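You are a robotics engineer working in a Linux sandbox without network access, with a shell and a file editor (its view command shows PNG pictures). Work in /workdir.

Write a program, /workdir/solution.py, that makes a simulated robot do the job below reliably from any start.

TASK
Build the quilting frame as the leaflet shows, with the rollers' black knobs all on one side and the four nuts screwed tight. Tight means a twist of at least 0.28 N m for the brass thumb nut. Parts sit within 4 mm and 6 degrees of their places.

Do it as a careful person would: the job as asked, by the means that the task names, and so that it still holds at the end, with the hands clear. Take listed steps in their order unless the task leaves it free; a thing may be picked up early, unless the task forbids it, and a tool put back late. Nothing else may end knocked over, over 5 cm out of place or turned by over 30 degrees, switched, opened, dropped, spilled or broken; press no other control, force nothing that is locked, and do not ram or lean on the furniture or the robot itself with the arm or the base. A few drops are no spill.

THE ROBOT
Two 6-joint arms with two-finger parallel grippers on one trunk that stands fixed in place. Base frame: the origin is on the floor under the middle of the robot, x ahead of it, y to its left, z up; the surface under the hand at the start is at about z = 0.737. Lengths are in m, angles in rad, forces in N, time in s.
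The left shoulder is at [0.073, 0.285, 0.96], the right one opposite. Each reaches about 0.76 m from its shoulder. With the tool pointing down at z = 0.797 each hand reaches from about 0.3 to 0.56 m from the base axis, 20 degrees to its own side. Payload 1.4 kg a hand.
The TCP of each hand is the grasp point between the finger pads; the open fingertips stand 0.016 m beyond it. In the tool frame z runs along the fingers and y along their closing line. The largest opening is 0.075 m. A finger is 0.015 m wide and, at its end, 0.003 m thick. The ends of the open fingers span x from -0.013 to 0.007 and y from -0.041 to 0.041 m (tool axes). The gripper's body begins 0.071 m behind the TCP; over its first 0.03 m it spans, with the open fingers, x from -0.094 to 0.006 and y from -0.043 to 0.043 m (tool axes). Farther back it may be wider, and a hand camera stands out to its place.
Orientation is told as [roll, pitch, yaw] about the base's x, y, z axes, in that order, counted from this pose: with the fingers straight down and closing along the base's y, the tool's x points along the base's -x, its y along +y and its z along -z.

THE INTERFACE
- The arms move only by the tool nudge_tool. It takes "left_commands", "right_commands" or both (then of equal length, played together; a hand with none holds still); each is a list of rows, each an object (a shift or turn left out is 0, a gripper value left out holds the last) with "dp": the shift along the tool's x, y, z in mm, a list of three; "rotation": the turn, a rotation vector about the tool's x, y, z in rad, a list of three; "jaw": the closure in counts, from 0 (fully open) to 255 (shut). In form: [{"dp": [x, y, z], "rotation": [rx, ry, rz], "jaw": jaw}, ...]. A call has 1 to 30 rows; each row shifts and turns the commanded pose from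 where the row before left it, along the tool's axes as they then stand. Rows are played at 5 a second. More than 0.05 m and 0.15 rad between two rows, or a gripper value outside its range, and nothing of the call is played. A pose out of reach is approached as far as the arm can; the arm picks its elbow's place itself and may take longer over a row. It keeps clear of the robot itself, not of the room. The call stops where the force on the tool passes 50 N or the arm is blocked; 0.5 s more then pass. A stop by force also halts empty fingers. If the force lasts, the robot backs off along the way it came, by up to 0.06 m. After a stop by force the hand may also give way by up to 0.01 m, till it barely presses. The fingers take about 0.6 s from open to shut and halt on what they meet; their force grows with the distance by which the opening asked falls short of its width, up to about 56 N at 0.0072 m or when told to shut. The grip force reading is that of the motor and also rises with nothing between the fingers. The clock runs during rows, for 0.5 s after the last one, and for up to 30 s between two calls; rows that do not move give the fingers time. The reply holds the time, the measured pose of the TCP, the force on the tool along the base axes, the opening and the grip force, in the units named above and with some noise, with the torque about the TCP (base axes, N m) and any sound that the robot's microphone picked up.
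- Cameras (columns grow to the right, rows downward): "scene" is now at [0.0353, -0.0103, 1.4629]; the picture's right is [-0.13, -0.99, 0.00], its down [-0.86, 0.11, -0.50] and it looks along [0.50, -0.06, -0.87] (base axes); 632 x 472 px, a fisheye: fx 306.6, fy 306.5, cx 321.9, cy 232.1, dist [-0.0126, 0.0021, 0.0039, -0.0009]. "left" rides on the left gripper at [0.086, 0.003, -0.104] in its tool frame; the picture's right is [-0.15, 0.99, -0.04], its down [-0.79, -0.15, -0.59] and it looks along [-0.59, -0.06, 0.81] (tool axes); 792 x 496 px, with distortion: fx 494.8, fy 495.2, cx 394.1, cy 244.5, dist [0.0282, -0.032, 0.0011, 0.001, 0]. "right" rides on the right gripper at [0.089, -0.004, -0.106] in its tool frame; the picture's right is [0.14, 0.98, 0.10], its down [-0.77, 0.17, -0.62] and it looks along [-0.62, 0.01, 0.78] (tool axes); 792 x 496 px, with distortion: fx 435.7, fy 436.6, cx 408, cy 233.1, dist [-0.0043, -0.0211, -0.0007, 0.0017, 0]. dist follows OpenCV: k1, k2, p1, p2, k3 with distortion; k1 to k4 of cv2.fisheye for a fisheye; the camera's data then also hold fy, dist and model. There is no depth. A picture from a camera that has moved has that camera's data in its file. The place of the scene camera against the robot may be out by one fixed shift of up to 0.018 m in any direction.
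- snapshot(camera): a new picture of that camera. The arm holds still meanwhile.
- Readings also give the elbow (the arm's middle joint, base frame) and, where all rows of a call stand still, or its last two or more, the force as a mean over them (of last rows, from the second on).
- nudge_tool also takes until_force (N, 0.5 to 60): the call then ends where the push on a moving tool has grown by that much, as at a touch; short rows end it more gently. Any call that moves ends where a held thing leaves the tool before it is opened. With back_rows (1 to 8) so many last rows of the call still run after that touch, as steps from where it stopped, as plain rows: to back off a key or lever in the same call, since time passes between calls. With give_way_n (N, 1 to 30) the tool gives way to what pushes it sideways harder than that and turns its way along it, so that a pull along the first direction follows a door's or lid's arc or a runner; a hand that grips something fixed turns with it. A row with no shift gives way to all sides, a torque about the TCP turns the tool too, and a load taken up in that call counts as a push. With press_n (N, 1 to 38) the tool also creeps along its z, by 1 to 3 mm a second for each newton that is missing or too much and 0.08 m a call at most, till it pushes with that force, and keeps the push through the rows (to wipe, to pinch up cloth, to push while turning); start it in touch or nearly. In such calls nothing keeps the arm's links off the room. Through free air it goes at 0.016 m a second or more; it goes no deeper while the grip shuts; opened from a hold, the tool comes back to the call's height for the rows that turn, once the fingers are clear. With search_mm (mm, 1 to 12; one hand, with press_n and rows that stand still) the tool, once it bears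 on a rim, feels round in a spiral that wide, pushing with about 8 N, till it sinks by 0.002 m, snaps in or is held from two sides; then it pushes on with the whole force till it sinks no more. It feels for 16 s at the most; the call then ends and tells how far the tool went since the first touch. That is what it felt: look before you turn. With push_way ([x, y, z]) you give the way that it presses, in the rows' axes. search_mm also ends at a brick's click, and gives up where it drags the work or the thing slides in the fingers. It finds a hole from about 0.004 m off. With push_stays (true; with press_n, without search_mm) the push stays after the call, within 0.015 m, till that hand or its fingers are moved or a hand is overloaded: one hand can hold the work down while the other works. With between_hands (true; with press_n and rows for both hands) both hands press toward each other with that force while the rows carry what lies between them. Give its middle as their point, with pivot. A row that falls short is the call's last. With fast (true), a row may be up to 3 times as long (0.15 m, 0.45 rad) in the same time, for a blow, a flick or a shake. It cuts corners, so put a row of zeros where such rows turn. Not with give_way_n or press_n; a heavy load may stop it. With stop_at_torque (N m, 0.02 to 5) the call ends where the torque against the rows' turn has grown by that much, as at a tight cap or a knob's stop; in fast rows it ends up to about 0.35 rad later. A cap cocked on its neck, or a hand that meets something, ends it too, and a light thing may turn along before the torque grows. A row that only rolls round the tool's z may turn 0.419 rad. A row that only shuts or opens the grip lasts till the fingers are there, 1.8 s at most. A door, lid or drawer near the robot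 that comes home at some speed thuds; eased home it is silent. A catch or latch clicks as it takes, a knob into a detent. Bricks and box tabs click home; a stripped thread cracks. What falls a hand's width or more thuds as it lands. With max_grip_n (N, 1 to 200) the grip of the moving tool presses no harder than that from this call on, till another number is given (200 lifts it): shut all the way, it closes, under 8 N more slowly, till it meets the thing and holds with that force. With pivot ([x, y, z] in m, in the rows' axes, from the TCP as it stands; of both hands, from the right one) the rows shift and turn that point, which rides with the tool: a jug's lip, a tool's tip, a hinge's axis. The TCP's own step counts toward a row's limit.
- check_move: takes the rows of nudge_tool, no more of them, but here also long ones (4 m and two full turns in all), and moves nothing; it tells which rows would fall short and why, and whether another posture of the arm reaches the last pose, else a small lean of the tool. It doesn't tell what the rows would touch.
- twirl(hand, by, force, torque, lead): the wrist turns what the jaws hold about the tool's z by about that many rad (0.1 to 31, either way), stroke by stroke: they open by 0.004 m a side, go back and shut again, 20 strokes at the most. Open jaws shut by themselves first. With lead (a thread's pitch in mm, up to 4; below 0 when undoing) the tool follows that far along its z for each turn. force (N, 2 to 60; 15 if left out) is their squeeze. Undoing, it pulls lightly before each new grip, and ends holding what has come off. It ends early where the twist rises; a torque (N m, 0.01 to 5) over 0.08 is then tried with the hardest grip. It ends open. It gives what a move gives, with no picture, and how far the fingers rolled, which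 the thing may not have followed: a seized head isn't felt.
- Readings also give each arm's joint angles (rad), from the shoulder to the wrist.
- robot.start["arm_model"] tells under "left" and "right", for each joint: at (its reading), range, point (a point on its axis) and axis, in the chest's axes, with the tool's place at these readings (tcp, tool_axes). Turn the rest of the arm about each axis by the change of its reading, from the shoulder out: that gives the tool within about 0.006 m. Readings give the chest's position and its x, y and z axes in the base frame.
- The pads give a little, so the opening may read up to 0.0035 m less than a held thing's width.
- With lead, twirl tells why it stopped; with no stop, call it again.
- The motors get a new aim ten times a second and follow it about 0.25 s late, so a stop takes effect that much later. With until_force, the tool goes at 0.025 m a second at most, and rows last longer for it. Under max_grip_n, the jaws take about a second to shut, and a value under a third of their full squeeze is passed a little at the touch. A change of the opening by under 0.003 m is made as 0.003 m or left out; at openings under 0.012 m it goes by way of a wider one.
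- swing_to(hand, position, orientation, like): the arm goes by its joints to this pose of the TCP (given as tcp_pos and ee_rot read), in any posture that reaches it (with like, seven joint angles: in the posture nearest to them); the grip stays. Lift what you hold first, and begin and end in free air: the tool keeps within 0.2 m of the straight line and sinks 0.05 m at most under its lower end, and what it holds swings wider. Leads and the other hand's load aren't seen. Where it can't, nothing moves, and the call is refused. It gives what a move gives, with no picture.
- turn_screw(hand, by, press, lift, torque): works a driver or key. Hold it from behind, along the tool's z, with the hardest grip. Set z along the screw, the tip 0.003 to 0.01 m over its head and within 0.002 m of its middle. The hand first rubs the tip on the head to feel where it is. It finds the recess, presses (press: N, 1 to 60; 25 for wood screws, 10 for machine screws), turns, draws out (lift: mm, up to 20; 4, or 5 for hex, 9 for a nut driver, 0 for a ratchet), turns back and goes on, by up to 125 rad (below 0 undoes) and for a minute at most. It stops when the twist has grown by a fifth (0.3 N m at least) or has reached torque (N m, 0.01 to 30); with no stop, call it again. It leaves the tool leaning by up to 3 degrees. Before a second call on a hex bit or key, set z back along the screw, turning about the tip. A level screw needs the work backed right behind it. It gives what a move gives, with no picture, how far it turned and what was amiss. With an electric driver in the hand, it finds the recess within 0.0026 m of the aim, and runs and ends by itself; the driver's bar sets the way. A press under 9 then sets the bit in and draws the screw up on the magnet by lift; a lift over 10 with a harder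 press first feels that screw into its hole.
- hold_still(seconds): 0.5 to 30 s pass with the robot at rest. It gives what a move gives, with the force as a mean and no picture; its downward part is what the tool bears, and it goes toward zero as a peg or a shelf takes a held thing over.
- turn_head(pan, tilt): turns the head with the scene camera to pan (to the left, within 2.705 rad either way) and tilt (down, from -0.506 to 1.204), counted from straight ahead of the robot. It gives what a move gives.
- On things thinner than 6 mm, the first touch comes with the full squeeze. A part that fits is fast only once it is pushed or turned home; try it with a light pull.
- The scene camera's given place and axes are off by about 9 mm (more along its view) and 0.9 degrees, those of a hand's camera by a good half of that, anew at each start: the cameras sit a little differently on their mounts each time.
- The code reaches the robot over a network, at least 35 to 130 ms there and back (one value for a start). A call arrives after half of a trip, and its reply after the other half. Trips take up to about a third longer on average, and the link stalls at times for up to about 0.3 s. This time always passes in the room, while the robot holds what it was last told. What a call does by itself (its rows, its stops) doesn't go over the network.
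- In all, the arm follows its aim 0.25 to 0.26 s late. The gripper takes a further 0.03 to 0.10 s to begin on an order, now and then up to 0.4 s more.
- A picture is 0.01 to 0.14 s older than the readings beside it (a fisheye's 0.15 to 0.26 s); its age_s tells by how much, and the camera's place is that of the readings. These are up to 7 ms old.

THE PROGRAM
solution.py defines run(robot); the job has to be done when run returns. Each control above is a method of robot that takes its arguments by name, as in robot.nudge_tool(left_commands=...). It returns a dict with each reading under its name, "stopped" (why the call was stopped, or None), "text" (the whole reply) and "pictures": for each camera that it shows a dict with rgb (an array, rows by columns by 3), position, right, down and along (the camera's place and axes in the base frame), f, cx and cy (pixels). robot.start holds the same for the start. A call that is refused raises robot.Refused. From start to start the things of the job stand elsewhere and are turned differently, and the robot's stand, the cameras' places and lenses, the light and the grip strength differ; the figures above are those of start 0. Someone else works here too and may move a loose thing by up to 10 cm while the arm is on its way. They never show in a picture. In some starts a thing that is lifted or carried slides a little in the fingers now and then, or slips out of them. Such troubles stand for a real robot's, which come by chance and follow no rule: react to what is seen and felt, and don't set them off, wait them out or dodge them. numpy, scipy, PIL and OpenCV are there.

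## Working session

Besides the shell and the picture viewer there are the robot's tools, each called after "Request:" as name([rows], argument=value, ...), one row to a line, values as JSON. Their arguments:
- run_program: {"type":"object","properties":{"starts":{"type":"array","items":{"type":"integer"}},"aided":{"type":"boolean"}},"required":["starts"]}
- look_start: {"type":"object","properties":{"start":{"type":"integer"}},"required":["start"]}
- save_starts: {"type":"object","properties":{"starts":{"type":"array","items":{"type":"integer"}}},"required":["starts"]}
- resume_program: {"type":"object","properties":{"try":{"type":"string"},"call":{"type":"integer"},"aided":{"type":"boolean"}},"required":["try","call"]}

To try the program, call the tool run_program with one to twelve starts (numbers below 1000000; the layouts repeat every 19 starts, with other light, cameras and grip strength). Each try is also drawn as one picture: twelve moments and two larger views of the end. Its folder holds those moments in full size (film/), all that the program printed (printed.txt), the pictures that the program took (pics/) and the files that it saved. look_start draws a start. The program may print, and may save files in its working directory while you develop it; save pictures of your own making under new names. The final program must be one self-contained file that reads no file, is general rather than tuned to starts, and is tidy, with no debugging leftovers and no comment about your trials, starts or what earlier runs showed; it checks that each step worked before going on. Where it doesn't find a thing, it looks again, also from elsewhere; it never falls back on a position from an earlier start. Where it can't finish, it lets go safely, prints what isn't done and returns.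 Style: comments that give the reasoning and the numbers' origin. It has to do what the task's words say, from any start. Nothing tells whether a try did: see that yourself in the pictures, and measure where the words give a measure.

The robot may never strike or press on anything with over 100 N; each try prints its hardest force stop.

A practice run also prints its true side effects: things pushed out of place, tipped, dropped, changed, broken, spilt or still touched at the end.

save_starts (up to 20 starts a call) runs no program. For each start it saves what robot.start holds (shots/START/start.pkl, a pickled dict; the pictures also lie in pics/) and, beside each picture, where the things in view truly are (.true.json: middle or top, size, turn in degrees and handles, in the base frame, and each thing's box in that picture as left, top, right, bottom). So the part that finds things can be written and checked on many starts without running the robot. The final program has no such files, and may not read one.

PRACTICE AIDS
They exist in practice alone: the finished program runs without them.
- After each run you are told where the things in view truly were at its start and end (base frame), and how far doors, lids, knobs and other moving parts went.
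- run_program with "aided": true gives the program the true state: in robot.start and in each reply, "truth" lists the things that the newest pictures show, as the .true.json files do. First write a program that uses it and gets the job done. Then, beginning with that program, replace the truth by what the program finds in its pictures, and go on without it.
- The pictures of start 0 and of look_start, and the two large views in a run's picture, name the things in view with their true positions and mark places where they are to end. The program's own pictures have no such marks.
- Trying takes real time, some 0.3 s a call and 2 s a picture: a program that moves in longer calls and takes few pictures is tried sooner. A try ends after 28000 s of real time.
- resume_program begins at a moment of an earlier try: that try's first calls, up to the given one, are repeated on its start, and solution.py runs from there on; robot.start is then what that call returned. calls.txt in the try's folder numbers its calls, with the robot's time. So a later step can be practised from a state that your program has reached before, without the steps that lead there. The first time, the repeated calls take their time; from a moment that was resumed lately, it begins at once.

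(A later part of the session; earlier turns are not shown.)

```bash
cd /workdir && cat src/c_arm.py src/d_world.py
```

```text
# ------------------------------------------------------------------------------------------
# Arms
# ------------------------------------------------------------------------------------------
class Trouble(Exception):
    """A step did not work out; the caller looks again and tries anew."""


JOINTS = [0, 1, 3, 4, 5, 6]  # the readings list seven angles, of which the third is fixed
# Measured on these arms, shoulder to wrist.  A joint slides only while its aim leads it, by a
# sum of four terms (rad): a fixed one and one for the way it moves, then the change of both
# per N m by which gravity's torque exceeds the usual.  Each arm learns its own as it goes.
LEADS = 1e-3 * np.array([[0, -3, 0, 0, 0, 0], [7, 26, 18, 23, 18, 17], [0, -.5, 0, -4, 0, 0], [0, 1, 1, 0, 0, 0]])
LEADS_SPREAD = 1e-3 * np.array([[2, 5, 5, 5, 3, 3], [2, 4, 4, 4, 3, 3], [0, 1, 1, 8, 8, 0], [0, 1.5, 1.5, 5, 0, 0]])
USUAL_TORQUE = np.array([0, 9, 5.4, .7, 0, 0])
STIFFNESS = np.array([80, 80, 80, 12, 12, 12])       # of the servos, N m / rad
JITTER = np.array([.45, .45, .45, 2, 2, 2]) * 1e-3   # each new aim of the tool is off by this much
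BACKLASH = 2.5e-3
# Prior spread of what separates an arm's readings from the truth: its mount (shift, turn),
# the joints' zero points, their sag per N m of gravity and their backlash, the fingers' place
# on the wrist, a remainder that holds only for the present posture, and the camera's place on
# the hand (shift, turn).
ARM_ERRORS = 1e-3 * np.array([4, 4, 3, 10, 12, 8] + [12, 15, 20, 25, 25, 15] + [0, 2, 4, 10, 10, 5]
                             + [1.2] * 6 + [1, .5, 1] + [.8, .8, .9, 2.5, 2.5, 2.5] + [4, 4, 6, 6, 6, 6])
REMAINDER, CAMERA = slice(27, 33), slice(33, 39)
USUAL_BACKLASH = np.array([2.7, 1.5, .8, 2, 2.6, 2.2]) * 1e-3


class Link:
    """The robot, with its newest readings."""

    def __init__(self, robot):
        self.robot, self.reading = robot, robot.start

    def call(self, name, **arguments):
        try:
            reply = getattr(self.robot, name)(**arguments)
        except self.robot.Refused as refusal:
            raise Trouble(f'{name} was refused: {refusal}') from None
        if 'left_tcp_pos' in reply:
            self.reading = reply
        return reply


class Arm:
    """Kinematics, the errors of the readings, and motion that makes up for joint friction."""

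    def __init__(self, link, name, slot):
        self.link, self.name, self.slot = link, name, slot
        self.side = 1 if name == 'left' else -1
        start = link.reading
        model = start['arm_model'][name]
        chest = pose(np.array(start['chest axes']).T, start['chest position'])
        self.zero = np.array(model['at'])[JOINTS]
        self.limits = np.array(model['range'])[JOINTS]
        self.points = apply(chest, model['point'])[JOINTS]
        self.axes = np.array([unit(chest[:3, :3] @ model['axis'][j]) for j in JOINTS])
        home = chest @ pose(np.array(model['tool_axes']).T, model['tcp'])
        self.home = pose(Rotation.from_matrix(home[:3, :3]).as_matrix(), home[:3, 3])
        self.measure_links()
        self.camera = inverse(self.home) @ Picture(start['pictures'][name]).read
        self.errors = np.zeros(len(ARM_ERRORS))
        self.q = self.zero.copy()       # joint angles as read
        self.aim = self.home.copy()     # the commanded pose, which the rows move
        self.aim_q = self.zero.copy()
        self.aim_known = True
        self.play = np.zeros(6)         # the side of its backlash at which each joint rests
        self.leads, self.leads_P = LEADS.ravel(), np.diag(LEADS_SPREAD.ravel() ** 2)
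        self.pose = self.home.copy()    # the fingers' true pose; kept by World.refresh
        self.fingers = Body('fingers', solids=finger_shapes(self.opening))
        self.fingers.parent, self.fingers.relative = self, np.eye(4)
        self.held, self.calibrated = None, False

    # --- kinematics
    def chain(self, q):
        """Tool pose, and each joint's point and axis."""
        R, p, points, axes = np.eye(3), np.zeros(3), [], []
        for point, axis, angle in zip(self.points, self.axes, q - self.zero):
            points.append(R @ point + p)
            axes.append(R @ axis)
            R = R @ turn(axis * angle)
            p = points[-1] - R @ point
        return pose(R, p) @ self.home, np.array(points), np.array(axes)

    def jacobian(self, q, point=(0, 0, 0)):
        """Twist of a point of the tool for each joint."""
        tool, points, axes = self.chain(q)
        return np.vstack([np.cross(axes, apply(tool, point) - points).T, axes.T])

    def measure_links(self):
        """Link lengths, from the posture with the upper arm upright and the tool hanging."""
        tool, P, A = self.chain(np.array([0, 0, 1, 1, 1, 0]) * np.pi / 2)
        self.wrist = apply(inverse(tool), [P[5, 0], P[5, 1], P[4, 2]])
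        self.foot, self.shoulder = P[0, :2], (P[1, 0] - P[0, 0], P[1, 2])
        self.lengths = (P[2, 2] - P[1, 2], norm(P[3] - P[2]), P[3, 2] - P[4, 2])
        self.crook = np.arctan2(P[3, 2] - P[2, 2], P[3, 0] - P[2, 0])
        self.signs = np.sign([A[0, 2], A[4, 0], A[5, 2]])

    def solve(self, M):
        """Joint angles that read as the pose M, in closed form: joints 2 to 4 are parallel and
        the wrist's centre lies in their plane.  None if the arm is too short."""
        upper, fore, drop = self.lengths
        centre = apply(M, self.wrist)
        out = centre[:2] - self.foot
        heading = np.arctan2(out[1], out[0])
        Q = turn(-EZ * heading) @ M[:3, :3] @ DOWN
        pitch, lean = np.arctan2(Q[0, 2], Q[2, 2]), np.arcsin(np.clip(-Q[1, 2], -1, 1))
        x = np.hypot(*out) + drop * np.sin(pitch) - self.shoulder[0]
        z = centre[2] + drop * np.cos(pitch) - self.shoulder[1]
        cosine = (x * x + z * z - upper ** 2 - fore ** 2) / (2 * upper * fore)
        if abs(cosine) >= 1:
            return None
        bend = np.arccos(cosine)
        q2 = np.arctan2(x, z) - np.arctan2(fore * np.sin(bend), upper + fore * cosine)
        q3 = bend + self.crook
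        return np.array([heading * self.signs[0], q2, q3, pitch - q2 - q3 + np.pi,
                         np.pi / 2 + lean * self.signs[1], np.arctan2(Q[1, 0], Q[1, 1]) * self.signs[2]])

    def room(self, q):
        """Least angle left to a joint's end or to an elbow too straight to steer."""
        if q is None:
            return -1.0
        return min((q - self.limits[:, 0]).min(), (self.limits[:, 1] - q).min(),
                   (q[2] - self.crook - .2) / 2)

    def joint_errors(self, q):
        """For each joint the factors of its three errors: 1, gravity's torque, backlash side."""
        tool, P, A = self.chain(q)
        middles = np.array([(P[1] + P[2]) / 2, (P[2] + P[3]) / 2, (P[3] + P[4]) / 2, P[5],
                            apply(tool, [-.03, 0, -.11])])
        weights = np.array([12, 9, 4.5, 4, 7])  # N, rough: the filter scales them
        torque = np.zeros(6)
        for j in range(1, 6):
            moment = weights[j - 1:] @ (middles[j - 1:] - P[j])
            torque[j] = moment[0] * A[j, 1] - moment[1] * A[j, 0]
        return np.array([np.ones(6), torque, -self.play])

    def true_pose(self, q):
        e = self.errors
        q = q + (self.joint_errors(q) * e[6:24].reshape(3, 6)).sum(0) - USUAL_BACKLASH * self.play
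        M = turned(self.chain(q)[0], e[3:6], self.points[0])
        return nudged(shifted(M, e[:3] + M[:3, :3] @ e[24:27]), e[REMAINDER])

    def error_jacobian(self):
        """Twist of the fingers for each of the arm's errors (the camera's own move nothing)."""
        J = self.jacobian(self.q)
        return np.hstack([lever(self.pose[:3, 3] - self.points[0]),
                          *(J * factor for factor in self.joint_errors(self.q)),
                          lever(np.zeros(3), self.pose[:3, :3])[:, :3], np.eye(6), np.zeros((6, 6))])

    def reach(self, M, margin=.04):
        """Joint readings at which the fingers truly stand at M, or None."""
        asked = M
        for _ in range(2):
            q = self.solve(asked)
            if q is None:
                return None
            asked = nudged(asked, difference(M, self.true_pose(q)))
        q = self.solve(asked)
        return q if self.room(q) > margin else None

    # --- readings
    def value(self, name):
        return np.array(self.link.reading[f'{self.name}_{name}'])

    @property
    def opening(self):
        return float(self.value('grip_width'))

    def read(self, camera=None):
        """Joint angles from all readings together: the listed angles and the tool's turn come
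        in steps of 0.1 degrees, a picture's axes and the positions much finer."""
        listed = self.value('joint angles')[JOINTS]
        if camera is None:
            R = Rotation.from_euler('xyz', self.value('ee_rot')).as_matrix() @ DOWN
            tool, fine = pose(R, self.value('tcp_pos')), 1
        else:
            tool, fine = camera @ inverse(self.camera), 4
        weights = np.array([8, 8, 8, fine, fine, fine])
        J = self.jacobian(listed) * weights[:, None]
        miss = difference(tool, self.chain(listed)[0]) * weights
        q = listed + np.linalg.solve(J.T @ J + np.eye(6), J.T @ miss)
        self.play = np.clip(self.play + (q - self.q) / BACKLASH, -1, 1)
        self.q = q

    # --- motion
    def nudge(self, rows, **options):
        reply = self.link.call('nudge_tool', **{self.name + '_commands': rows}, **options)
        self.read()
        if reply['stopped'] or 'out of reach' in reply['text'] or set(options) - {'max_grip_n'}:
            self.aim_known = False
        return reply

    def anchor(self):
        """After a stop or a pressing call the commanded pose is unknown: set it to where the
        tool stands, which also takes all load off the work."""
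        if not self.aim_known:
            aim = self.chain(self.q)[0]
            angles = Rotation.from_matrix(aim[:3, :3] @ DOWN).as_euler('xyz')
            self.aim, self.aim_q, self.aim_known = aim, self.q.copy(), True
            self.link.call('swing_to', hand=self.name, position=aim[:3, 3].tolist(),
                           orientation=angles.tolist(), like=self.value('joint angles').tolist())
            self.read()

    def rows_to(self, aim_q):
        """Rows that bring the commanded pose to these joint angles, within a row's limits."""
        aim_q = np.clip(aim_q, self.limits[:, 0] + .01, self.limits[:, 1] - .01)
        step = difference(self.chain(aim_q)[0], self.aim)
        count = int(max(norm(step[:3]) / .04, norm(step[3:]) / .14)) + 1
        rows = []
        for q in np.linspace(self.aim_q, aim_q, count + 1)[1:]:
            M = self.chain(q)[0]
            D = inverse(self.aim) @ M
            rows.append({'dp': (D[:3, 3] / MM).tolist(), 'rotation': turn_of(D).tolist()})
            self.aim = M
        self.aim_q = aim_q
        return rows

    def command(self, aims, **options):
        """Play joint aims, then a row at rest for the wrist to finish creeping."""
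        rows = [row for q in aims for row in self.rows_to(q)] + [{'dp': [0, 0, 0]}]
        for i in range(0, len(rows), 30):
            try:
                reply = self.nudge(rows[i:i + 30], **options)
            except Trouble:
                self.aim_known = False
                raise
            if not self.aim_known:
                raise Trouble(f'the {self.name} arm stopped: {reply["stopped"] or "out of reach"}')

    def lead_terms(self, q, way):
        """The matrix that turns self.leads into each joint's lead."""
        load = self.joint_errors(q)[1] - USUAL_TORQUE
        return np.hstack([np.diag(factor) for factor in (np.ones(6), way, load, way * load)])

    def jitter(self):
        """The joints' share of the aim's jitter; ten times the usual with a nearly straight elbow."""
        return np.linalg.inv(self.jacobian(self.q)) * JITTER

    def follow(self, path, force=None):
        """Go through joint readings, each joint's aim leading it enough to overcome friction.
        force: given when the tool is in touch, what it is to exert (base axes)."""
        self.anchor()
        start, way, aims = self.q.copy(), np.zeros(6), []
        turning_point = start.copy()
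        for q in path:
            moves = abs(q - turning_point) > 1e-3
            way = np.where(moves, np.sign(q - turning_point), way)
            turning_point = np.where(moves, q, turning_point)
            push = 0 if force is None else self.jacobian(q)[:3].T @ force / STIFFNESS
            aims.append(q + self.lead_terms(q, way) @ self.leads + push)
        self.command(aims)
        lately = way * (path[-1] - (path[-4] if len(path) > 3 else start))
        self.play = np.where(lately > .012, way, self.play)
        self.leads_P[:6, :6] += np.diag(LEADS_SPREAD[0] ** 2) * np.clip(abs(self.q - start).max() / 2, .01, .25)
        if force is None:
            self.learn(way, lately > (len(path) > 1) * 3 * norm(self.jitter(), axis=1))

    def learn(self, way, slid):
        """A joint that slid right to its stop shows the lead that it needs."""
        H, jitter = self.lead_terms(self.q, way)[slid], self.jitter()[slid]
        surprise = (self.aim_q - self.q)[slid] - H @ self.leads
        S = H @ self.leads_P @ H.T + jitter @ jitter.T + np.eye(len(H)) * 1.5e-3 ** 2
        if slid.any():
            outlier = max(1, surprise @ np.linalg.solve(S, surprise) / (4 * len(H)))
            gain = self.leads_P @ H.T @ np.linalg.inv(S * outlier)
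            self.leads, self.leads_P = self.leads + gain @ surprise, self.leads_P - gain @ H @ self.leads_P

    def line(self, goal, step=.012, start=None):
        """Joint readings along the straight way to a true pose; None where out of reach."""
        start = self.true_pose(self.q) if start is None else start
        twist = difference(goal, start)
        count = int(max(norm(twist[:3]), .2 * norm(twist[3:])) / step) + 1
        path = [self.reach(nudged(start, twist * (i + 1) / count), .015) for i in range(count)]
        return None if any(q is None for q in path) else path

    def move(self, goal, step=.012, force=None):
        path = self.line(goal, step)
        if path is None:
            raise Trouble(f'the {self.name} arm does not reach {goal[:3, 3].round(3)}')
        self.follow(path, force)

    def settle(self, goal, point, within, tries):
        """Correct until a point of the tool lies within so many mm and mrad of the goal, and
        return the miss.  Every joint that moves errs a little, so only those worth it are moved."""
        allowed, offset = np.array(within) * 1e-3, pose(p=point)
        draws = np.random.default_rng(0).normal(size=(2, 100, 6))
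        for attempt in range(tries + 1):
            miss = difference(goal @ offset, self.true_pose(self.q) @ offset) / allowed
            if abs(miss).max() < 1 + attempt / tries / 2 or attempt == tries:
                break
            J, jitter = self.jacobian(self.q, point) / allowed[:, None], self.jitter()
< truncated lines 292-314 >
...-----------------------------------------------------------
# The estimate of the scene
# ------------------------------------------------------------------------------------------
KIT = dict(board=1, base=1, leg=4, rail=2, roller=3, keeper=2, nut=4)
# A part in its place shows about 0.8 of its edges, one a few mm off 0.65, a wrong place 0.25.
GOOD_MATCH, CLEAR_MATCH = .55, .76


def spread(shift, height, tilt, yaw):
    """Standard deviations of a pose from mm and degrees."""
    return np.array([shift * MM, shift * MM, height * MM, tilt * DEG, tilt * DEG, yaw * DEG])


def root_of(covariance):
    """L with L L' = covariance, leaving out the directions that are fixed."""
    values, vectors = np.linalg.eigh(covariance)
    free = values > 1e-13
    return vectors[:, free] * np.sqrt(values[free])


class World:
    """Kalman filter over the kit's scale, the head camera's error, both arms' errors and every
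    part's pose."""
    SCALE, HEAD = 0, slice(1, 7)

    def __init__(self, link):
        self.link, self.rng = link, np.random.default_rng(0)
        n = len(ARM_ERRORS)
        self.arms = [Arm(link, name, slice(7 + i * n, 7 + (i + 1) * n))
                     for i, name in enumerate(('left', 'right'))]
        kinds = [kind for kind, count in KIT.items() for _ in range(count)]
        first = 7 + 2 * n
        self.bodies = [Body(kind, slice(first + 6 * i, first + 6 * i + 6)) for i, kind in enumerate(kinds)]
        self.board, self.base = self.bodies[:2]
        self.scale, self.head = .965, np.zeros(6)
        self.P = np.diag(np.r_[.03, spread(9, 13, .7, .7), ARM_ERRORS, ARM_ERRORS,
                               np.zeros(6 * len(kinds))] ** 2)

    # --- book-keeping
    @property
    def mm(self):
        """One millimetre of the kit's drawing, in metres."""
        return self.scale * MM

    def known(self, kind=None):
        return [b for b in self.bodies if b.relative is not None and kind in (None, b.kind)]

    def missing(self, kind):
        return [b for b in self.bodies if b.relative is None and b.kind == kind]

    def on(self, parent, relative):
        """Pose in the base frame of a pose on a part, whose lengths go with the kit's scale."""
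        if parent is None:
            return relative
        factor = 1 if isinstance(parent, Arm) else self.scale
        return parent.pose @ pose(relative[:3, :3], relative[:3, 3] * factor)

    def other(self, arm):
        return self.arms[arm is self.arms[0]]

    def where(self, place):
        """A place's pose, moved along with the parts that it rests on."""
        offsets = [(s.part.relative - s.relative)[:3, 3] * [1, 1, 0] for s in place.supports if s.part]
        return self.on(place.parent, shifted(place.relative, np.mean(offsets or [0 * EZ], 0)))

    def floors(self, points):
        """The height of the table, the board or the base under each point."""
        heights = np.full(len(points), self.board.pose[2, 3] - BOARD_SIZE[2] * self.mm)
        for body, size in ((self.board, BOARD_SIZE), (self.base, BASE_SIZE)):
            if body.relative is not None:
                inside = abs(apply(inverse(body.pose), points)) < np.array(size) * self.mm / 2
                heights[inside[:, 0] & inside[:, 1]] = body.pose[2, 3]
        return heights

    def rest(self, kind, M):
        """M lowered or raised till a part there rests on what is under most of it."""
        points = apply(M, SKINS[kind] * self.scale)
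        return shifted(M, EZ * (np.median(self.floors(points)) - points[:, 2].min()))

    def refresh(self):
        for arm in self.arms:
            arm.pose = arm.fingers.pose = arm.true_pose(arm.q)
        for body in self.known():
            body.pose, body.scale = self.on(body.parent, body.relative), self.scale

    def put(self, body, parent, M, deviations):
        """Believe that a body is at M, carried by parent; deviations are in the parent's axes."""
        self.refresh()
        relative = M if parent is None else inverse(parent.pose) @ M
        factor = self.scale if isinstance(parent, Body) else 1
        self.forget(body)
        body.parent, body.relative = parent, pose(relative[:3, :3], relative[:3, 3] / factor)
        self.loosen(body, deviations)
        self.refresh()

    def forget(self, body):
        body.parent = body.relative = None
        self.P[body.slot, :] = self.P[:, body.slot] = 0

    def loosen(self, body, deviations):
        self.P[body.slot, body.slot] += np.diag(np.square(deviations))

    def change(self, x):
        self.scale += x[self.SCALE]
        self.head = self.head + x[self.HEAD]
        for arm in self.arms:
            arm.errors = arm.errors + x[arm.slot]
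        for body in self.known():
            body.relative = nudged(body.relative, x[body.slot])
        self.refresh()

    def save(self):
        return (self.scale, self.head, self.P.copy(), [a.errors for a in self.arms],
                [(b.parent, b.relative) for b in self.bodies])

    def restore(self, saved):
        self.scale, self.head, P, errors, places = saved
        self.P = P.copy()
        for arm, e in zip(self.arms, errors):
            arm.errors = e
        for body, (parent, relative) in zip(self.bodies, places):
            body.parent, body.relative = parent, relative
        self.refresh()

    # --- how the state moves what a picture shows
    def twist(self, thing):
        """Twist of an arm's or a body's origin for each state."""
        J = np.zeros((6, len(self.P)))
        if isinstance(thing, Arm):
            J[:, thing.slot] = thing.error_jacobian()
            return J
        axes = np.eye(3)
        if thing.parent is not None:
            axes, r = thing.parent.pose[:3, :3], thing.pose[:3, 3] - thing.parent.pose[:3, 3]
            J = lever(r) @ self.twist(thing.parent)
            if isinstance(thing.parent, Body):
                J[:3, self.SCALE] += r / self.scale
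        if thing.slot:
            J[:, thing.slot] = lever(np.zeros(3), axes)
        return J

    def aim_camera(self, picture):
        """Set a picture's true pose; returns its twist for each state."""
        arm = picture.arm
        if arm is None:
            picture.pose = picture.read @ nudged(np.eye(4), self.head)
            J = np.zeros((6, len(self.P)))
            J[:, self.HEAD] = lever(np.zeros(3), picture.read[:3, :3])
            return J
        picture.pose = arm.pose @ nudged(arm.camera, arm.errors[CAMERA])
        J = lever(picture.pose[:3, 3] - arm.pose[:3, 3]) @ self.twist(arm)
        J[:, arm.slot][:, CAMERA] = lever(np.zeros(3), arm.pose[:3, :3])
        return J

    def scenery(self, picture):
        """All that can show in a picture; the arms are rough blocks that only hide things."""
        bodies = self.known() + [DECK]
        for arm in self.arms:
            if arm is picture.arm or arm.held:
                bodies.append(arm.fingers)
            if arm is picture.arm:
                continue
            joints = arm.chain(arm.q)[1]
            hand = Body('robot', solids=[box([-40, 0, -140 if arm.held else -90], [120, 140, 220], UNKNOWN),
                                         box([60, 0, -115], [100, 50, 50], UNKNOWN)])
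            hand.pose = arm.pose
            bodies.append(hand)
            for a, b in zip(joints[1:4], joints[2:5]):
                limb = Body('robot', solids=[box([0, 0, 0], [norm(b - a) / MM + 90, 100, 100], UNKNOWN)])
                limb.pose = pose(Rotation.align_vectors([b - a], [EX])[0].as_matrix(), (a + b) / 2)
                bodies.append(limb)
        return bodies

    def predict(self, picture, scenery, wanted):
        """The edges of the wanted bodies, and their pixel shifts for each state."""
        camera = self.aim_camera(picture)
        edges = Edges(picture, scenery, wanted)
        motion = np.zeros((len(edges.body), 2, len(self.P)))
        for i in np.unique(edges.body):
            body, k = scenery[i], edges.body == i
            r, slope = edges.points[k] - body.pose[:3, 3], edges.slope[k]
            relative = self.twist(body) - lever(body.pose[:3, 3] - picture.pose[:3, 3]) @ camera
            motion[k] = np.concatenate([slope, np.cross(r[:, None], slope)], 2) @ relative
            if body.slot:
                motion[k, :, self.SCALE] += np.einsum('nij,nj->ni', slope, r) / self.scale
        return edges, motion

    def fit(self, picture, scenery, wanted, attempt=0):
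        """One Kalman update from the edges of the wanted bodies; sets their match and seen."""
        L = root_of(self.P)
        z = np.zeros(L.shape[1])  # the change so far, in units of the prior's spread
        for body in wanted:
            body.match = body.seen = 0.0
        for stage in ('wide', 'rough', 'fine')[0 if attempt else 1:]:
            edges, motion = self.predict(picture, scenery, wanted)
            if len(motion) < 8:
                self.change(-L @ z)
                return
            if stage == 'wide':
                step = edges.search(picture, motion @ L, self.rng, signed=attempt % 2)
            else:
                A = np.einsum('ni,nij->nj', edges.normals, motion) @ L
                sigmas = np.array([4, 3, 2.5, 2, 1.5] if stage == 'rough' else [2, 1.5, 1.2, 1.2])
                sigmas = sigmas * (.6 if picture.fisheye else 1)
                offsets, weights = edges.candidates(picture, int(2.5 * sigmas[0]) + 1)
                step = np.zeros(len(z))
                for i, sigma in enumerate(sigmas):
                    found, belief = nearest_edges(offsets, weights, A @ step, sigma)
                    if stage == 'fine' and i >= 2:
                        belief = belief * self.judge(scenery, edges, belief)
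                    # Neighbouring points share their errors, so none counts as better than 2 px.
                    w = belief / max(sigma, 2.0) ** 2
                    information = A.T @ (A * w[:, None]) + np.eye(len(z))
                    step = np.linalg.solve(information, A.T @ (w * found) - z)
            z = z + step
            self.change(L @ step)
        self.P = L @ np.linalg.solve(information, L.T)
        self.aim_camera(picture)

    @staticmethod
    def judge(scenery, edges, belief):
        """Rate each body by the share of its edges found, and say which points to trust.  A bar
        that is off lengthwise still shows its long edges, so its worst direction counts too."""
        trusted = np.zeros(len(belief), bool)
        for i in np.unique(edges.body):
            body, k = scenery[i], edges.body == i
            strength = edges.strength[k]
            ways = np.einsum('ni,nij->nj', edges.normals[k], edges.slope[k]) @ body.pose[:3, :3]
            weight = strength[:, None] * ways ** 2 / (ways ** 2).sum(1, keepdims=True)
            share = belief[k] @ strength / strength.sum()
            worst = ((belief[k] @ weight + 2 * share) / (weight.sum(0) + 2)).min()
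            body.match, body.seen = (share + 2 * worst) / 3, strength.sum()
            trusted[k] = body.match > GOOD_MATCH - .1
        return trusted

    def fit_best(self, picture, scenery, wanted, tries):
        """Fit from where the bodies are believed to be; unless that is convincing, also from
        wide searches.  Leaves the best fit, or no change if none is any good; returns its match."""
        before, best = self.save(), None
        for attempt in range(tries + 1):
            self.restore(before)
            self.fit(picture, scenery, wanted, attempt)
            seen = sum(b.seen for b in wanted)
            score = sum(b.match * b.seen for b in wanted) / (seen + 1)
            if best is None or score > best[0]:
                best = score, self.save(), [(b.match, b.seen) for b in wanted]
            if best[0] > CLEAR_MATCH or seen == 0:
                break
        self.restore(best[1] if best[0] > GOOD_MATCH - .12 else before)
        for body, (match, seen) in zip(wanted, best[2]):
            body.match, body.seen = match, seen
        return best[0]

    # --- looking
    def snapshot(self, arm=None):
        name = arm.name if arm else 'scene'
        picture = Picture(self.link.call('snapshot', camera=name)['pictures'][name], arm)
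        if arm:
            arm.read(picture.read)
            arm.fingers.solids = finger_shapes(arm.opening)
        self.refresh()
        self.aim_camera(picture)
        return picture

    def doubt(self, body):
        """Roughly how far a body's ends may be from where they are believed, in m."""
        variance = np.diag(self.P)[body.slot]
        return np.sqrt(variance[:3].sum() + .06 ** 2 * variance[3:].sum())

    def age(self, arm, loaded):
        """Between pictures half of an arm's remainder fades and a new share comes in; a larger
        one if the hand presses on something, which bends the arm by a millimetre or two."""
        k = np.arange(len(self.P))[arm.slot][REMAINDER]
        arm.errors = arm.errors.copy()
        arm.errors[REMAINDER] /= 2
        self.P[k, :] /= 2
        self.P[:, k] /= 2
        self.P[k, k] += ARM_ERRORS[REMAINDER] ** 2 * (6 if loaded else .75) + arm.errors[REMAINDER] ** 2
        self.refresh()

    def family(self, body):
        return [b for b in self.known() if body in (b, b.parent)]

    def absorb(self, picture, suspects=None, loaded=False):
        """Update everything from a picture.  The camera is fixed first, on what is well known,
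        then each doubtful part is sought by itself.  suspects: for parts that may have slipped
        or been moved, how far to seek them unless they show clearly where they were."""
        scenery, arm, suspects = self.scenery(picture), picture.arm, suspects or {}
        if arm:
            self.age(arm, loaded)
            match = self.fit_best(picture, scenery, [arm.fingers], 0 if arm.calibrated else 8)
            arm.calibrated |= match > GOOD_MATCH
        else:
            self.P[self.HEAD, self.HEAD] += np.diag(spread(.5, .5, .1, .1) ** 2)
        groups = [self.family(b) for b in self.known()[1:] if b in suspects or self.doubt(b) > 3 * MM]
        steady = [b for b in self.known() if not any(b in group for group in groups)]
        self.fit_best(picture, scenery, steady, 3)
        for group in groups:
            before = self.save()
            match = self.fit_best(picture, scenery, group, 3)
            if group[0] in suspects and match < CLEAR_MATCH:
                stayed, marks = self.save(), [(b.match, b.seen) for b in group]
                self.restore(before)
                self.loosen(group[0], suspects[group[0]])
                if self.fit_best(picture, scenery, group, 8) < max(match + .13, GOOD_MATCH):
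                    self.restore(stayed)
                    for body, mark in zip(group, marks):
                        body.match, body.seen = mark
        self.aim_camera(picture)

    def look(self, arm=None, suspects=None, loaded=False):
        picture = self.snapshot(arm)
        self.absorb(picture, suspects, loaded)
        return picture
```

```bash
cd /workdir && sed -n 285,313p src/c_arm.py; cat src/e_find.py
```

```text
        allowed, offset = np.array(within) * 1e-3, pose(p=point)
        draws = np.random.default_rng(0).normal(size=(2, 100, 6))
        for attempt in range(tries + 1):
            miss = difference(goal @ offset, self.true_pose(self.q) @ offset) / allowed
            if abs(miss).max() < 1 + attempt / tries / 2 or attempt == tries:
                break
            J, jitter = self.jacobian(self.q, point) / allowed[:, None], self.jitter()
            errors, band = draws[0] @ jitter.T + draws[1] * LEADS_SPREAD[0] / 3, self.leads[6:12]
            options = []
            for chosen in list(itertools.product((0, 1), repeat=6))[1:]:
                A = J * chosen
                step = np.linalg.solve(A.T @ A + np.eye(6) / .06 ** 2, A.T @ miss)
                slack = USUAL_BACKLASH * (np.sign(step) - self.play) * chosen
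                lead = step + slack + np.sign(step) * band + errors
                moved = lead - lead.clip(-band - abs(slack), band + abs(slack))
                options.append((((miss - moved @ J.T) ** 2).mean(), [self.q + step + slack]))
            # Near full stretch the jitter does no harm to joints that all slide along with it:
            # fold the arm by a millimetre or two, and come out again.
            fold = 3 * jitter @ unit(jitter[2]) * [0, 1, 1, 1, 0, 0]
            end = self.q + step + USUAL_BACKLASH * (np.sign(np.where(fold, -fold, step)) - self.play)
            options.append((1.5 * ((errors @ J.T) ** 2).mean(), [end + fold, end]))
            self.follow(min(options, key=lambda option: option[0])[1])
        return miss * allowed

    def jaws(self, opening, force=200):
        counts = int(np.clip(round(255 * (1 - opening / .075)), 0, 255))
        self.nudge([{'jaw': counts}], max_grip_n=force)


# ------------------------------------------------------------------------------------------
# Finding things whose place is unknown
# ------------------------------------------------------------------------------------------
TABLE_HEIGHT = .737  # as told, to within a centimetre or so; the filter refines it


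class PlanView:
    """A picture redrawn as seen from above on a level plane; rows go along y, columns along x."""
    CELL = 2 * MM

    def __init__(self, picture, middle, half):
        x, y = np.meshgrid(*(np.arange(-h, h, self.CELL) for h in half))
        points = np.stack([x, y, 0 * x], -1) + middle
        pixels = picture.project(points)
        shown = picture.inside(pixels, 2) & ((points - picture.pose[:3, 3]) @ picture.pose[:3, 2] > .03)
        shown[:2, :2] |= not shown.any()
        window = np.ix_(shown.any(1), shown.any(0))
        self.points, self.shown = points[window], shown[window]
        self.colours = cv2.blur(picture.colours(pixels[window]), (3, 3))

    def sweep(self, image, yaws, rate):
        """Best rating and its yaw for each cell; rate sees the image with that yaw along its rows."""
        h, w = image.shape[:2]
        best, best_yaw = np.full((h, w), -np.inf, np.float32), np.zeros((h, w))
        for yaw in yaws:
            c, s = abs(np.cos(yaw)), abs(np.sin(yaw))
            size = int(w * c + h * s) + 2, int(w * s + h * c) + 2
            A = cv2.getRotationMatrix2D((w / 2, h / 2), yaw / DEG, 1)
            A[:, 2] += (np.array(size) - (w, h)) / 2
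            rating = rate(cv2.warpAffine(image, A, size, borderMode=cv2.BORDER_REPLICATE))
            rating = cv2.warpAffine(rating, A, (w, h), flags=cv2.INTER_LINEAR | cv2.WARP_INVERSE_MAP)
            best_yaw[rating > best] = yaw
            best = np.maximum(best, rating)
        return np.where(self.shown, best, -np.inf), best_yaw

    def peaks(self, rating, yaws, count):
        tops = np.argwhere((rating == cv2.dilate(rating, np.ones((13, 13)))) & (rating > 0))
        tops = sorted(map(tuple, tops), key=lambda cell: -rating[cell])[:count]
        return [(rating[cell], self.points[cell], yaws[cell]) for cell in tops]


def slid(image, dx, dy):
    """The image's values at an offset, in cells, from each cell."""
    return np.roll(image, (-round(dy), -round(dx)), (0, 1))


def strangeness(colours, ground):
    """From 0 to 1, how unlike the ground about it each cell of a ground is, by the measure of
    that ground's own grain."""
    residual = colours - np.median(colours[ground], 0)
    odd = ((residual / [.08, .08, .4]) ** 2).sum(2)
    for _ in range(3):
        weight = (ground / (1 + (odd / 8) ** 2))[..., None]
        residual = colours - cv2.blur(weight * colours, (45, 45)) / (cv2.blur(weight, (45, 45))[..., None] + 1e-9)
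        grain = np.cov(residual[ground].T, aweights=weight[ground][:, 0]) + np.diag([.006, .006, .03]) ** 2
        odd = (residual @ np.linalg.inv(grain) * residual).sum(2)
    return odd / (odd + 16)


def kin(colours, material, slack):
    """Whether colours, counted from the mat's, are about as near to a material's as to any other."""
    colours = np.minimum(colours, COLOURS[BRASS][1])
    misses = {m: norm((colours - c) * [1, 1, .2], axis=-1) for m, c in COLOURS.items()}
    return misses[material] < np.min(list(misses.values()), 0) + slack


def rate_oblong(image, length, width):
    """How much more an image holds in a rectangle of this size (cells) than beside it and than
    beyond its ends; the grain, a rim or a shadow's edge goes on there."""
    along, across = int(length * .48) * 2 + 1, int(width * .45) * 2 + 1
    strips, caps = cv2.blur(image, (along, 3)), cv2.blur(image, (7, across))
    sides = sum(slid(strips, 0, k * (width / 2 + 6)) for k in (-1, 1))
    ends = sum(slid(caps, k * (length / 2 + 7), 0) for k in (-1, 1))
    return cv2.blur(image, (along, across)) - .3 * np.maximum(sides, ends) - .1 * (sides + ends)


# Length and width (mm) of what stands out of each part as it lies.
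FOOTPRINTS = dict(rail=(BAR_LENGTH, RAIL_HEIGHT), keeper=(BAR_LENGTH, BAR_WIDTH - 2), leg=(LEG_BODY + TENON, LEG_SIDE),
                  roller=(ROLLER_BODY - 20, ROLLER_DIAMETER), nut=(NUT_DIAMETER, NUT_DIAMETER))
# The ways it can lie: its turn, and how far its footprint's middle then is from its origin (mm).
ATTITUDES = dict(
    leg=[(k * np.pi / 2 * EY, k * (LEG_BODY - TENON / 2) / 2) for k in (1, -1)],
    rail=[(k * np.pi / 2 * EX, 0) for k in (0, 1, -1, 2)],
    keeper=[(k * np.pi / 2 * EX, 0) for k in (0, 1)],
    roller=[(k * np.pi * EZ, 0) for k in (0, 1)],
    nut=[(k * np.pi * EX, 0) for k in (0, 1)])


class Finder:
    """Proposes poses from a plan view and lets the filter's edge fit judge them."""

    def __init__(self, world):
        self.world, self.mat_colours, self.newest = world, {}, (None, None)

    def right_colour(self, picture, body):
        """Whether what shows in a body's place has its colour."""
        if picture.arm not in self.mat_colours:
            return True
        scenery, eye = self.world.scenery(picture), picture.pose[:3, 3]
        points = apply(body.pose, SKINS[body.kind] * .7 * self.world.scale)
        _, owner, material, _ = cast(scenery, eye, points - eye)
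        pixels = picture.project(points[(owner // 100 == scenery.index(body)) & (material == body.solids[0].material)])
        pixels = pixels[picture.inside(pixels)]
        return len(pixels) > 8 and kin(np.median(picture.colours(pixels[None])[0], 0) - self.mat_colours[picture.arm],
                                       body.solids[0].material, .02)

    def unexplained(self, picture):
        """A plan view at half a lying part's height, how strange each of its cells looks, and
        where a ground should show.  Also notes the mat's colour, which tells the camera's cast."""
        w, eye = self.world, picture.pose[:3, 3]
        view = PlanView(picture, w.board.pose[:3, 3] + .006 * EZ, (.33, .66))
        _, owner, _, normal = cast(w.scenery(picture), eye, view.points.reshape(-1, 3) - eye)
        owner = np.where(view.shown.ravel() & (normal[:, 2] > .9), owner, 0).reshape(view.shown.shape)
        strange, bare = np.zeros(owner.shape), np.zeros(owner.shape, bool)
        for which in (-1, 1, 100):  # the table, the mat, the base
            ground = cv2.erode(np.uint8(owner == which), np.ones((3, 3))) > 0
            if ground.sum() > 500:
                strange, bare = strange + ground * strangeness(view.colours, ground), bare | ground
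                if which == 1:
                    self.mat_colours[picture.arm] = np.median(view.colours[ground], 0)
        return view, strange, bare

    def board(self, picture):
        """The blue mat is colder than the table around it and than the base on it."""
        w, view = self.world, PlanView(picture, [.5, 0, TABLE_HEIGHT + BOARD_SIZE[2] * MM], (.4, .8))

        def rate(warmth):
            def total(length, width):
                size = tuple(int(v * w.mm / view.CELL / 2) * 2 + 1 for v in (length, width))
                return cv2.blur(warmth, size, borderType=cv2.BORDER_REPLICATE) * length * width, length * width
            (outer, n2), (mat, n1) = total(BOARD_SIZE[0] + 30, BOARD_SIZE[1] + 30), total(*BOARD_SIZE[:2])
            base, n0 = total(*BASE_SIZE[:2])
            base = slid(base, BASE_X * w.mm / view.CELL, 0)
            return (outer - mat) / (n2 - n1) + base / n0 - 2 * (mat - base) / (n1 - n0)

        warmth = view.colours[..., :2].sum(2)
        warmth = np.clip(warmth - np.percentile(warmth[view.shown], 2), 0, .45)
        for _, point, yaw in view.peaks(*view.sweep(warmth, np.arange(-20, 21, 1.5) * DEG, rate), 3):
            before = w.save()
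            w.put(w.board, None, flat(point, yaw), spread(10, 10, 0, 2))
            w.put(w.base, w.board, w.on(w.board, flat([BASE_X * MM, 0, BASE_SIZE[2] * MM])), spread(4, 0, 0, 1))
            if w.fit_best(picture, w.scenery(picture), [w.board, w.base], 9) > GOOD_MATCH:
                return True
            w.restore(before)
        return False

    def proposals(self, picture, kind):
        """Spots and yaws at which something like a part shows, the likeliest first."""
        w = self.world
        if self.newest[0] is not picture:
            self.newest = picture, self.unexplained(picture)
        view, strange, bare = self.newest[1]
        if picture.arm not in self.mat_colours:
            return []
        coloured = kin(view.colours - self.mat_colours[picture.arm], SHAPES[kind][0].material, .06)
        image = np.float32(np.where(bare, strange * (.5 + .5 * coloured), .25))
        length, width = np.array(FOOTPRINTS[kind]) * w.mm / view.CELL
        rating, yaws = view.sweep(image, np.arange(0, np.pi, 4.5 / length), lambda i: rate_oblong(i, length, width))
        # Far from the board it is more likely the leaflet or the floor that looks strange.
        away = box_distance(apply(inverse(w.board.pose), view.points.reshape(-1, 3)), *w.board.bounds)
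        rating = rating - np.clip(4 * (away - .05), 0, .3).reshape(rating.shape)
        return [(point, yaw) for value, point, yaw in view.peaks(rating, yaws, 30) if value > .2]

    def explained(self, point):
        """Whether a part is known to lie at a point."""
        return any(box_distance(apply(inverse(b.pose), [point]) / b.scale, *b.bounds)[0] < .006
                   for b in self.world.known()[2:])

    def attitudes(self, picture, kind, point, yaw):
        """For each way of lying, the pose of a part whose middle shows at a point."""
        w, eye, poses = self.world, picture.pose[:3, 3], []
        for vector, offset in ATTITUDES[kind]:
            M = pose(turn(yaw * EZ) @ turn(vector), point)
            for _ in range(2):  # slide along the ray to the height at which it rests
                middle = eye + (point - eye) * (M[2, 3] - eye[2]) / (point[2] - eye[2])
                M = w.rest(kind, pose(M[:3, :3], middle - turn(yaw * EZ)[:, 0] * offset * w.mm))
            poses.append(M)
        return poses

    def choose(self, picture, body, poses, deviations, needed, tries=2):
        """Put a body at the one of these poses that matches best, if well enough."""
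        w = self.world
        before, best = w.save(), (0, w.save())
        for M in poses:
            w.restore(before)
            w.put(body, w.board, M, deviations)
            match = w.fit_best(picture, w.scenery(picture), [body], tries)
            score = (match - .5) * np.sqrt(body.seen)
            print('         try', body.kind, M[:2, 3].round(2).tolist(), round(match, 2), round(body.seen), self.right_colour(picture, body), round(w.doubt(body) * 1000, 1))
            if match > needed and body.seen > 12 and score > best[0] and self.right_colour(picture, body):
                best = score, w.save()
        w.restore(best[1])
        w.aim_camera(picture)

    def parts(self, picture):
        """Seek all missing parts in a hand's picture."""
        w = self.world
        for kind in (kind for kind in FOOTPRINTS if w.missing(kind)):
            spots = (spot for spot in self.proposals(picture, kind) if not self.explained(spot[0]))
            for spot in itertools.islice(spots, len(w.missing(kind)) + 2):
                poses = self.attitudes(picture, kind, *spot)
                outline = apply(poses[0], SKINS[kind] * w.scale)
                if w.missing(kind) and picture.inside(picture.project(outline), 0).mean() > .97:
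                    leans = np.ptp(w.floors(outline)) > MM  # it lies across the board's or the base's rim
                    deviations = spread(5, .5 + 3 * leans, 6 * leans, 0 if kind == 'nut' else 2.5)
                    self.choose(picture, w.missing(kind)[0], poses, deviations, .62, 3 + 3 * leans)
```

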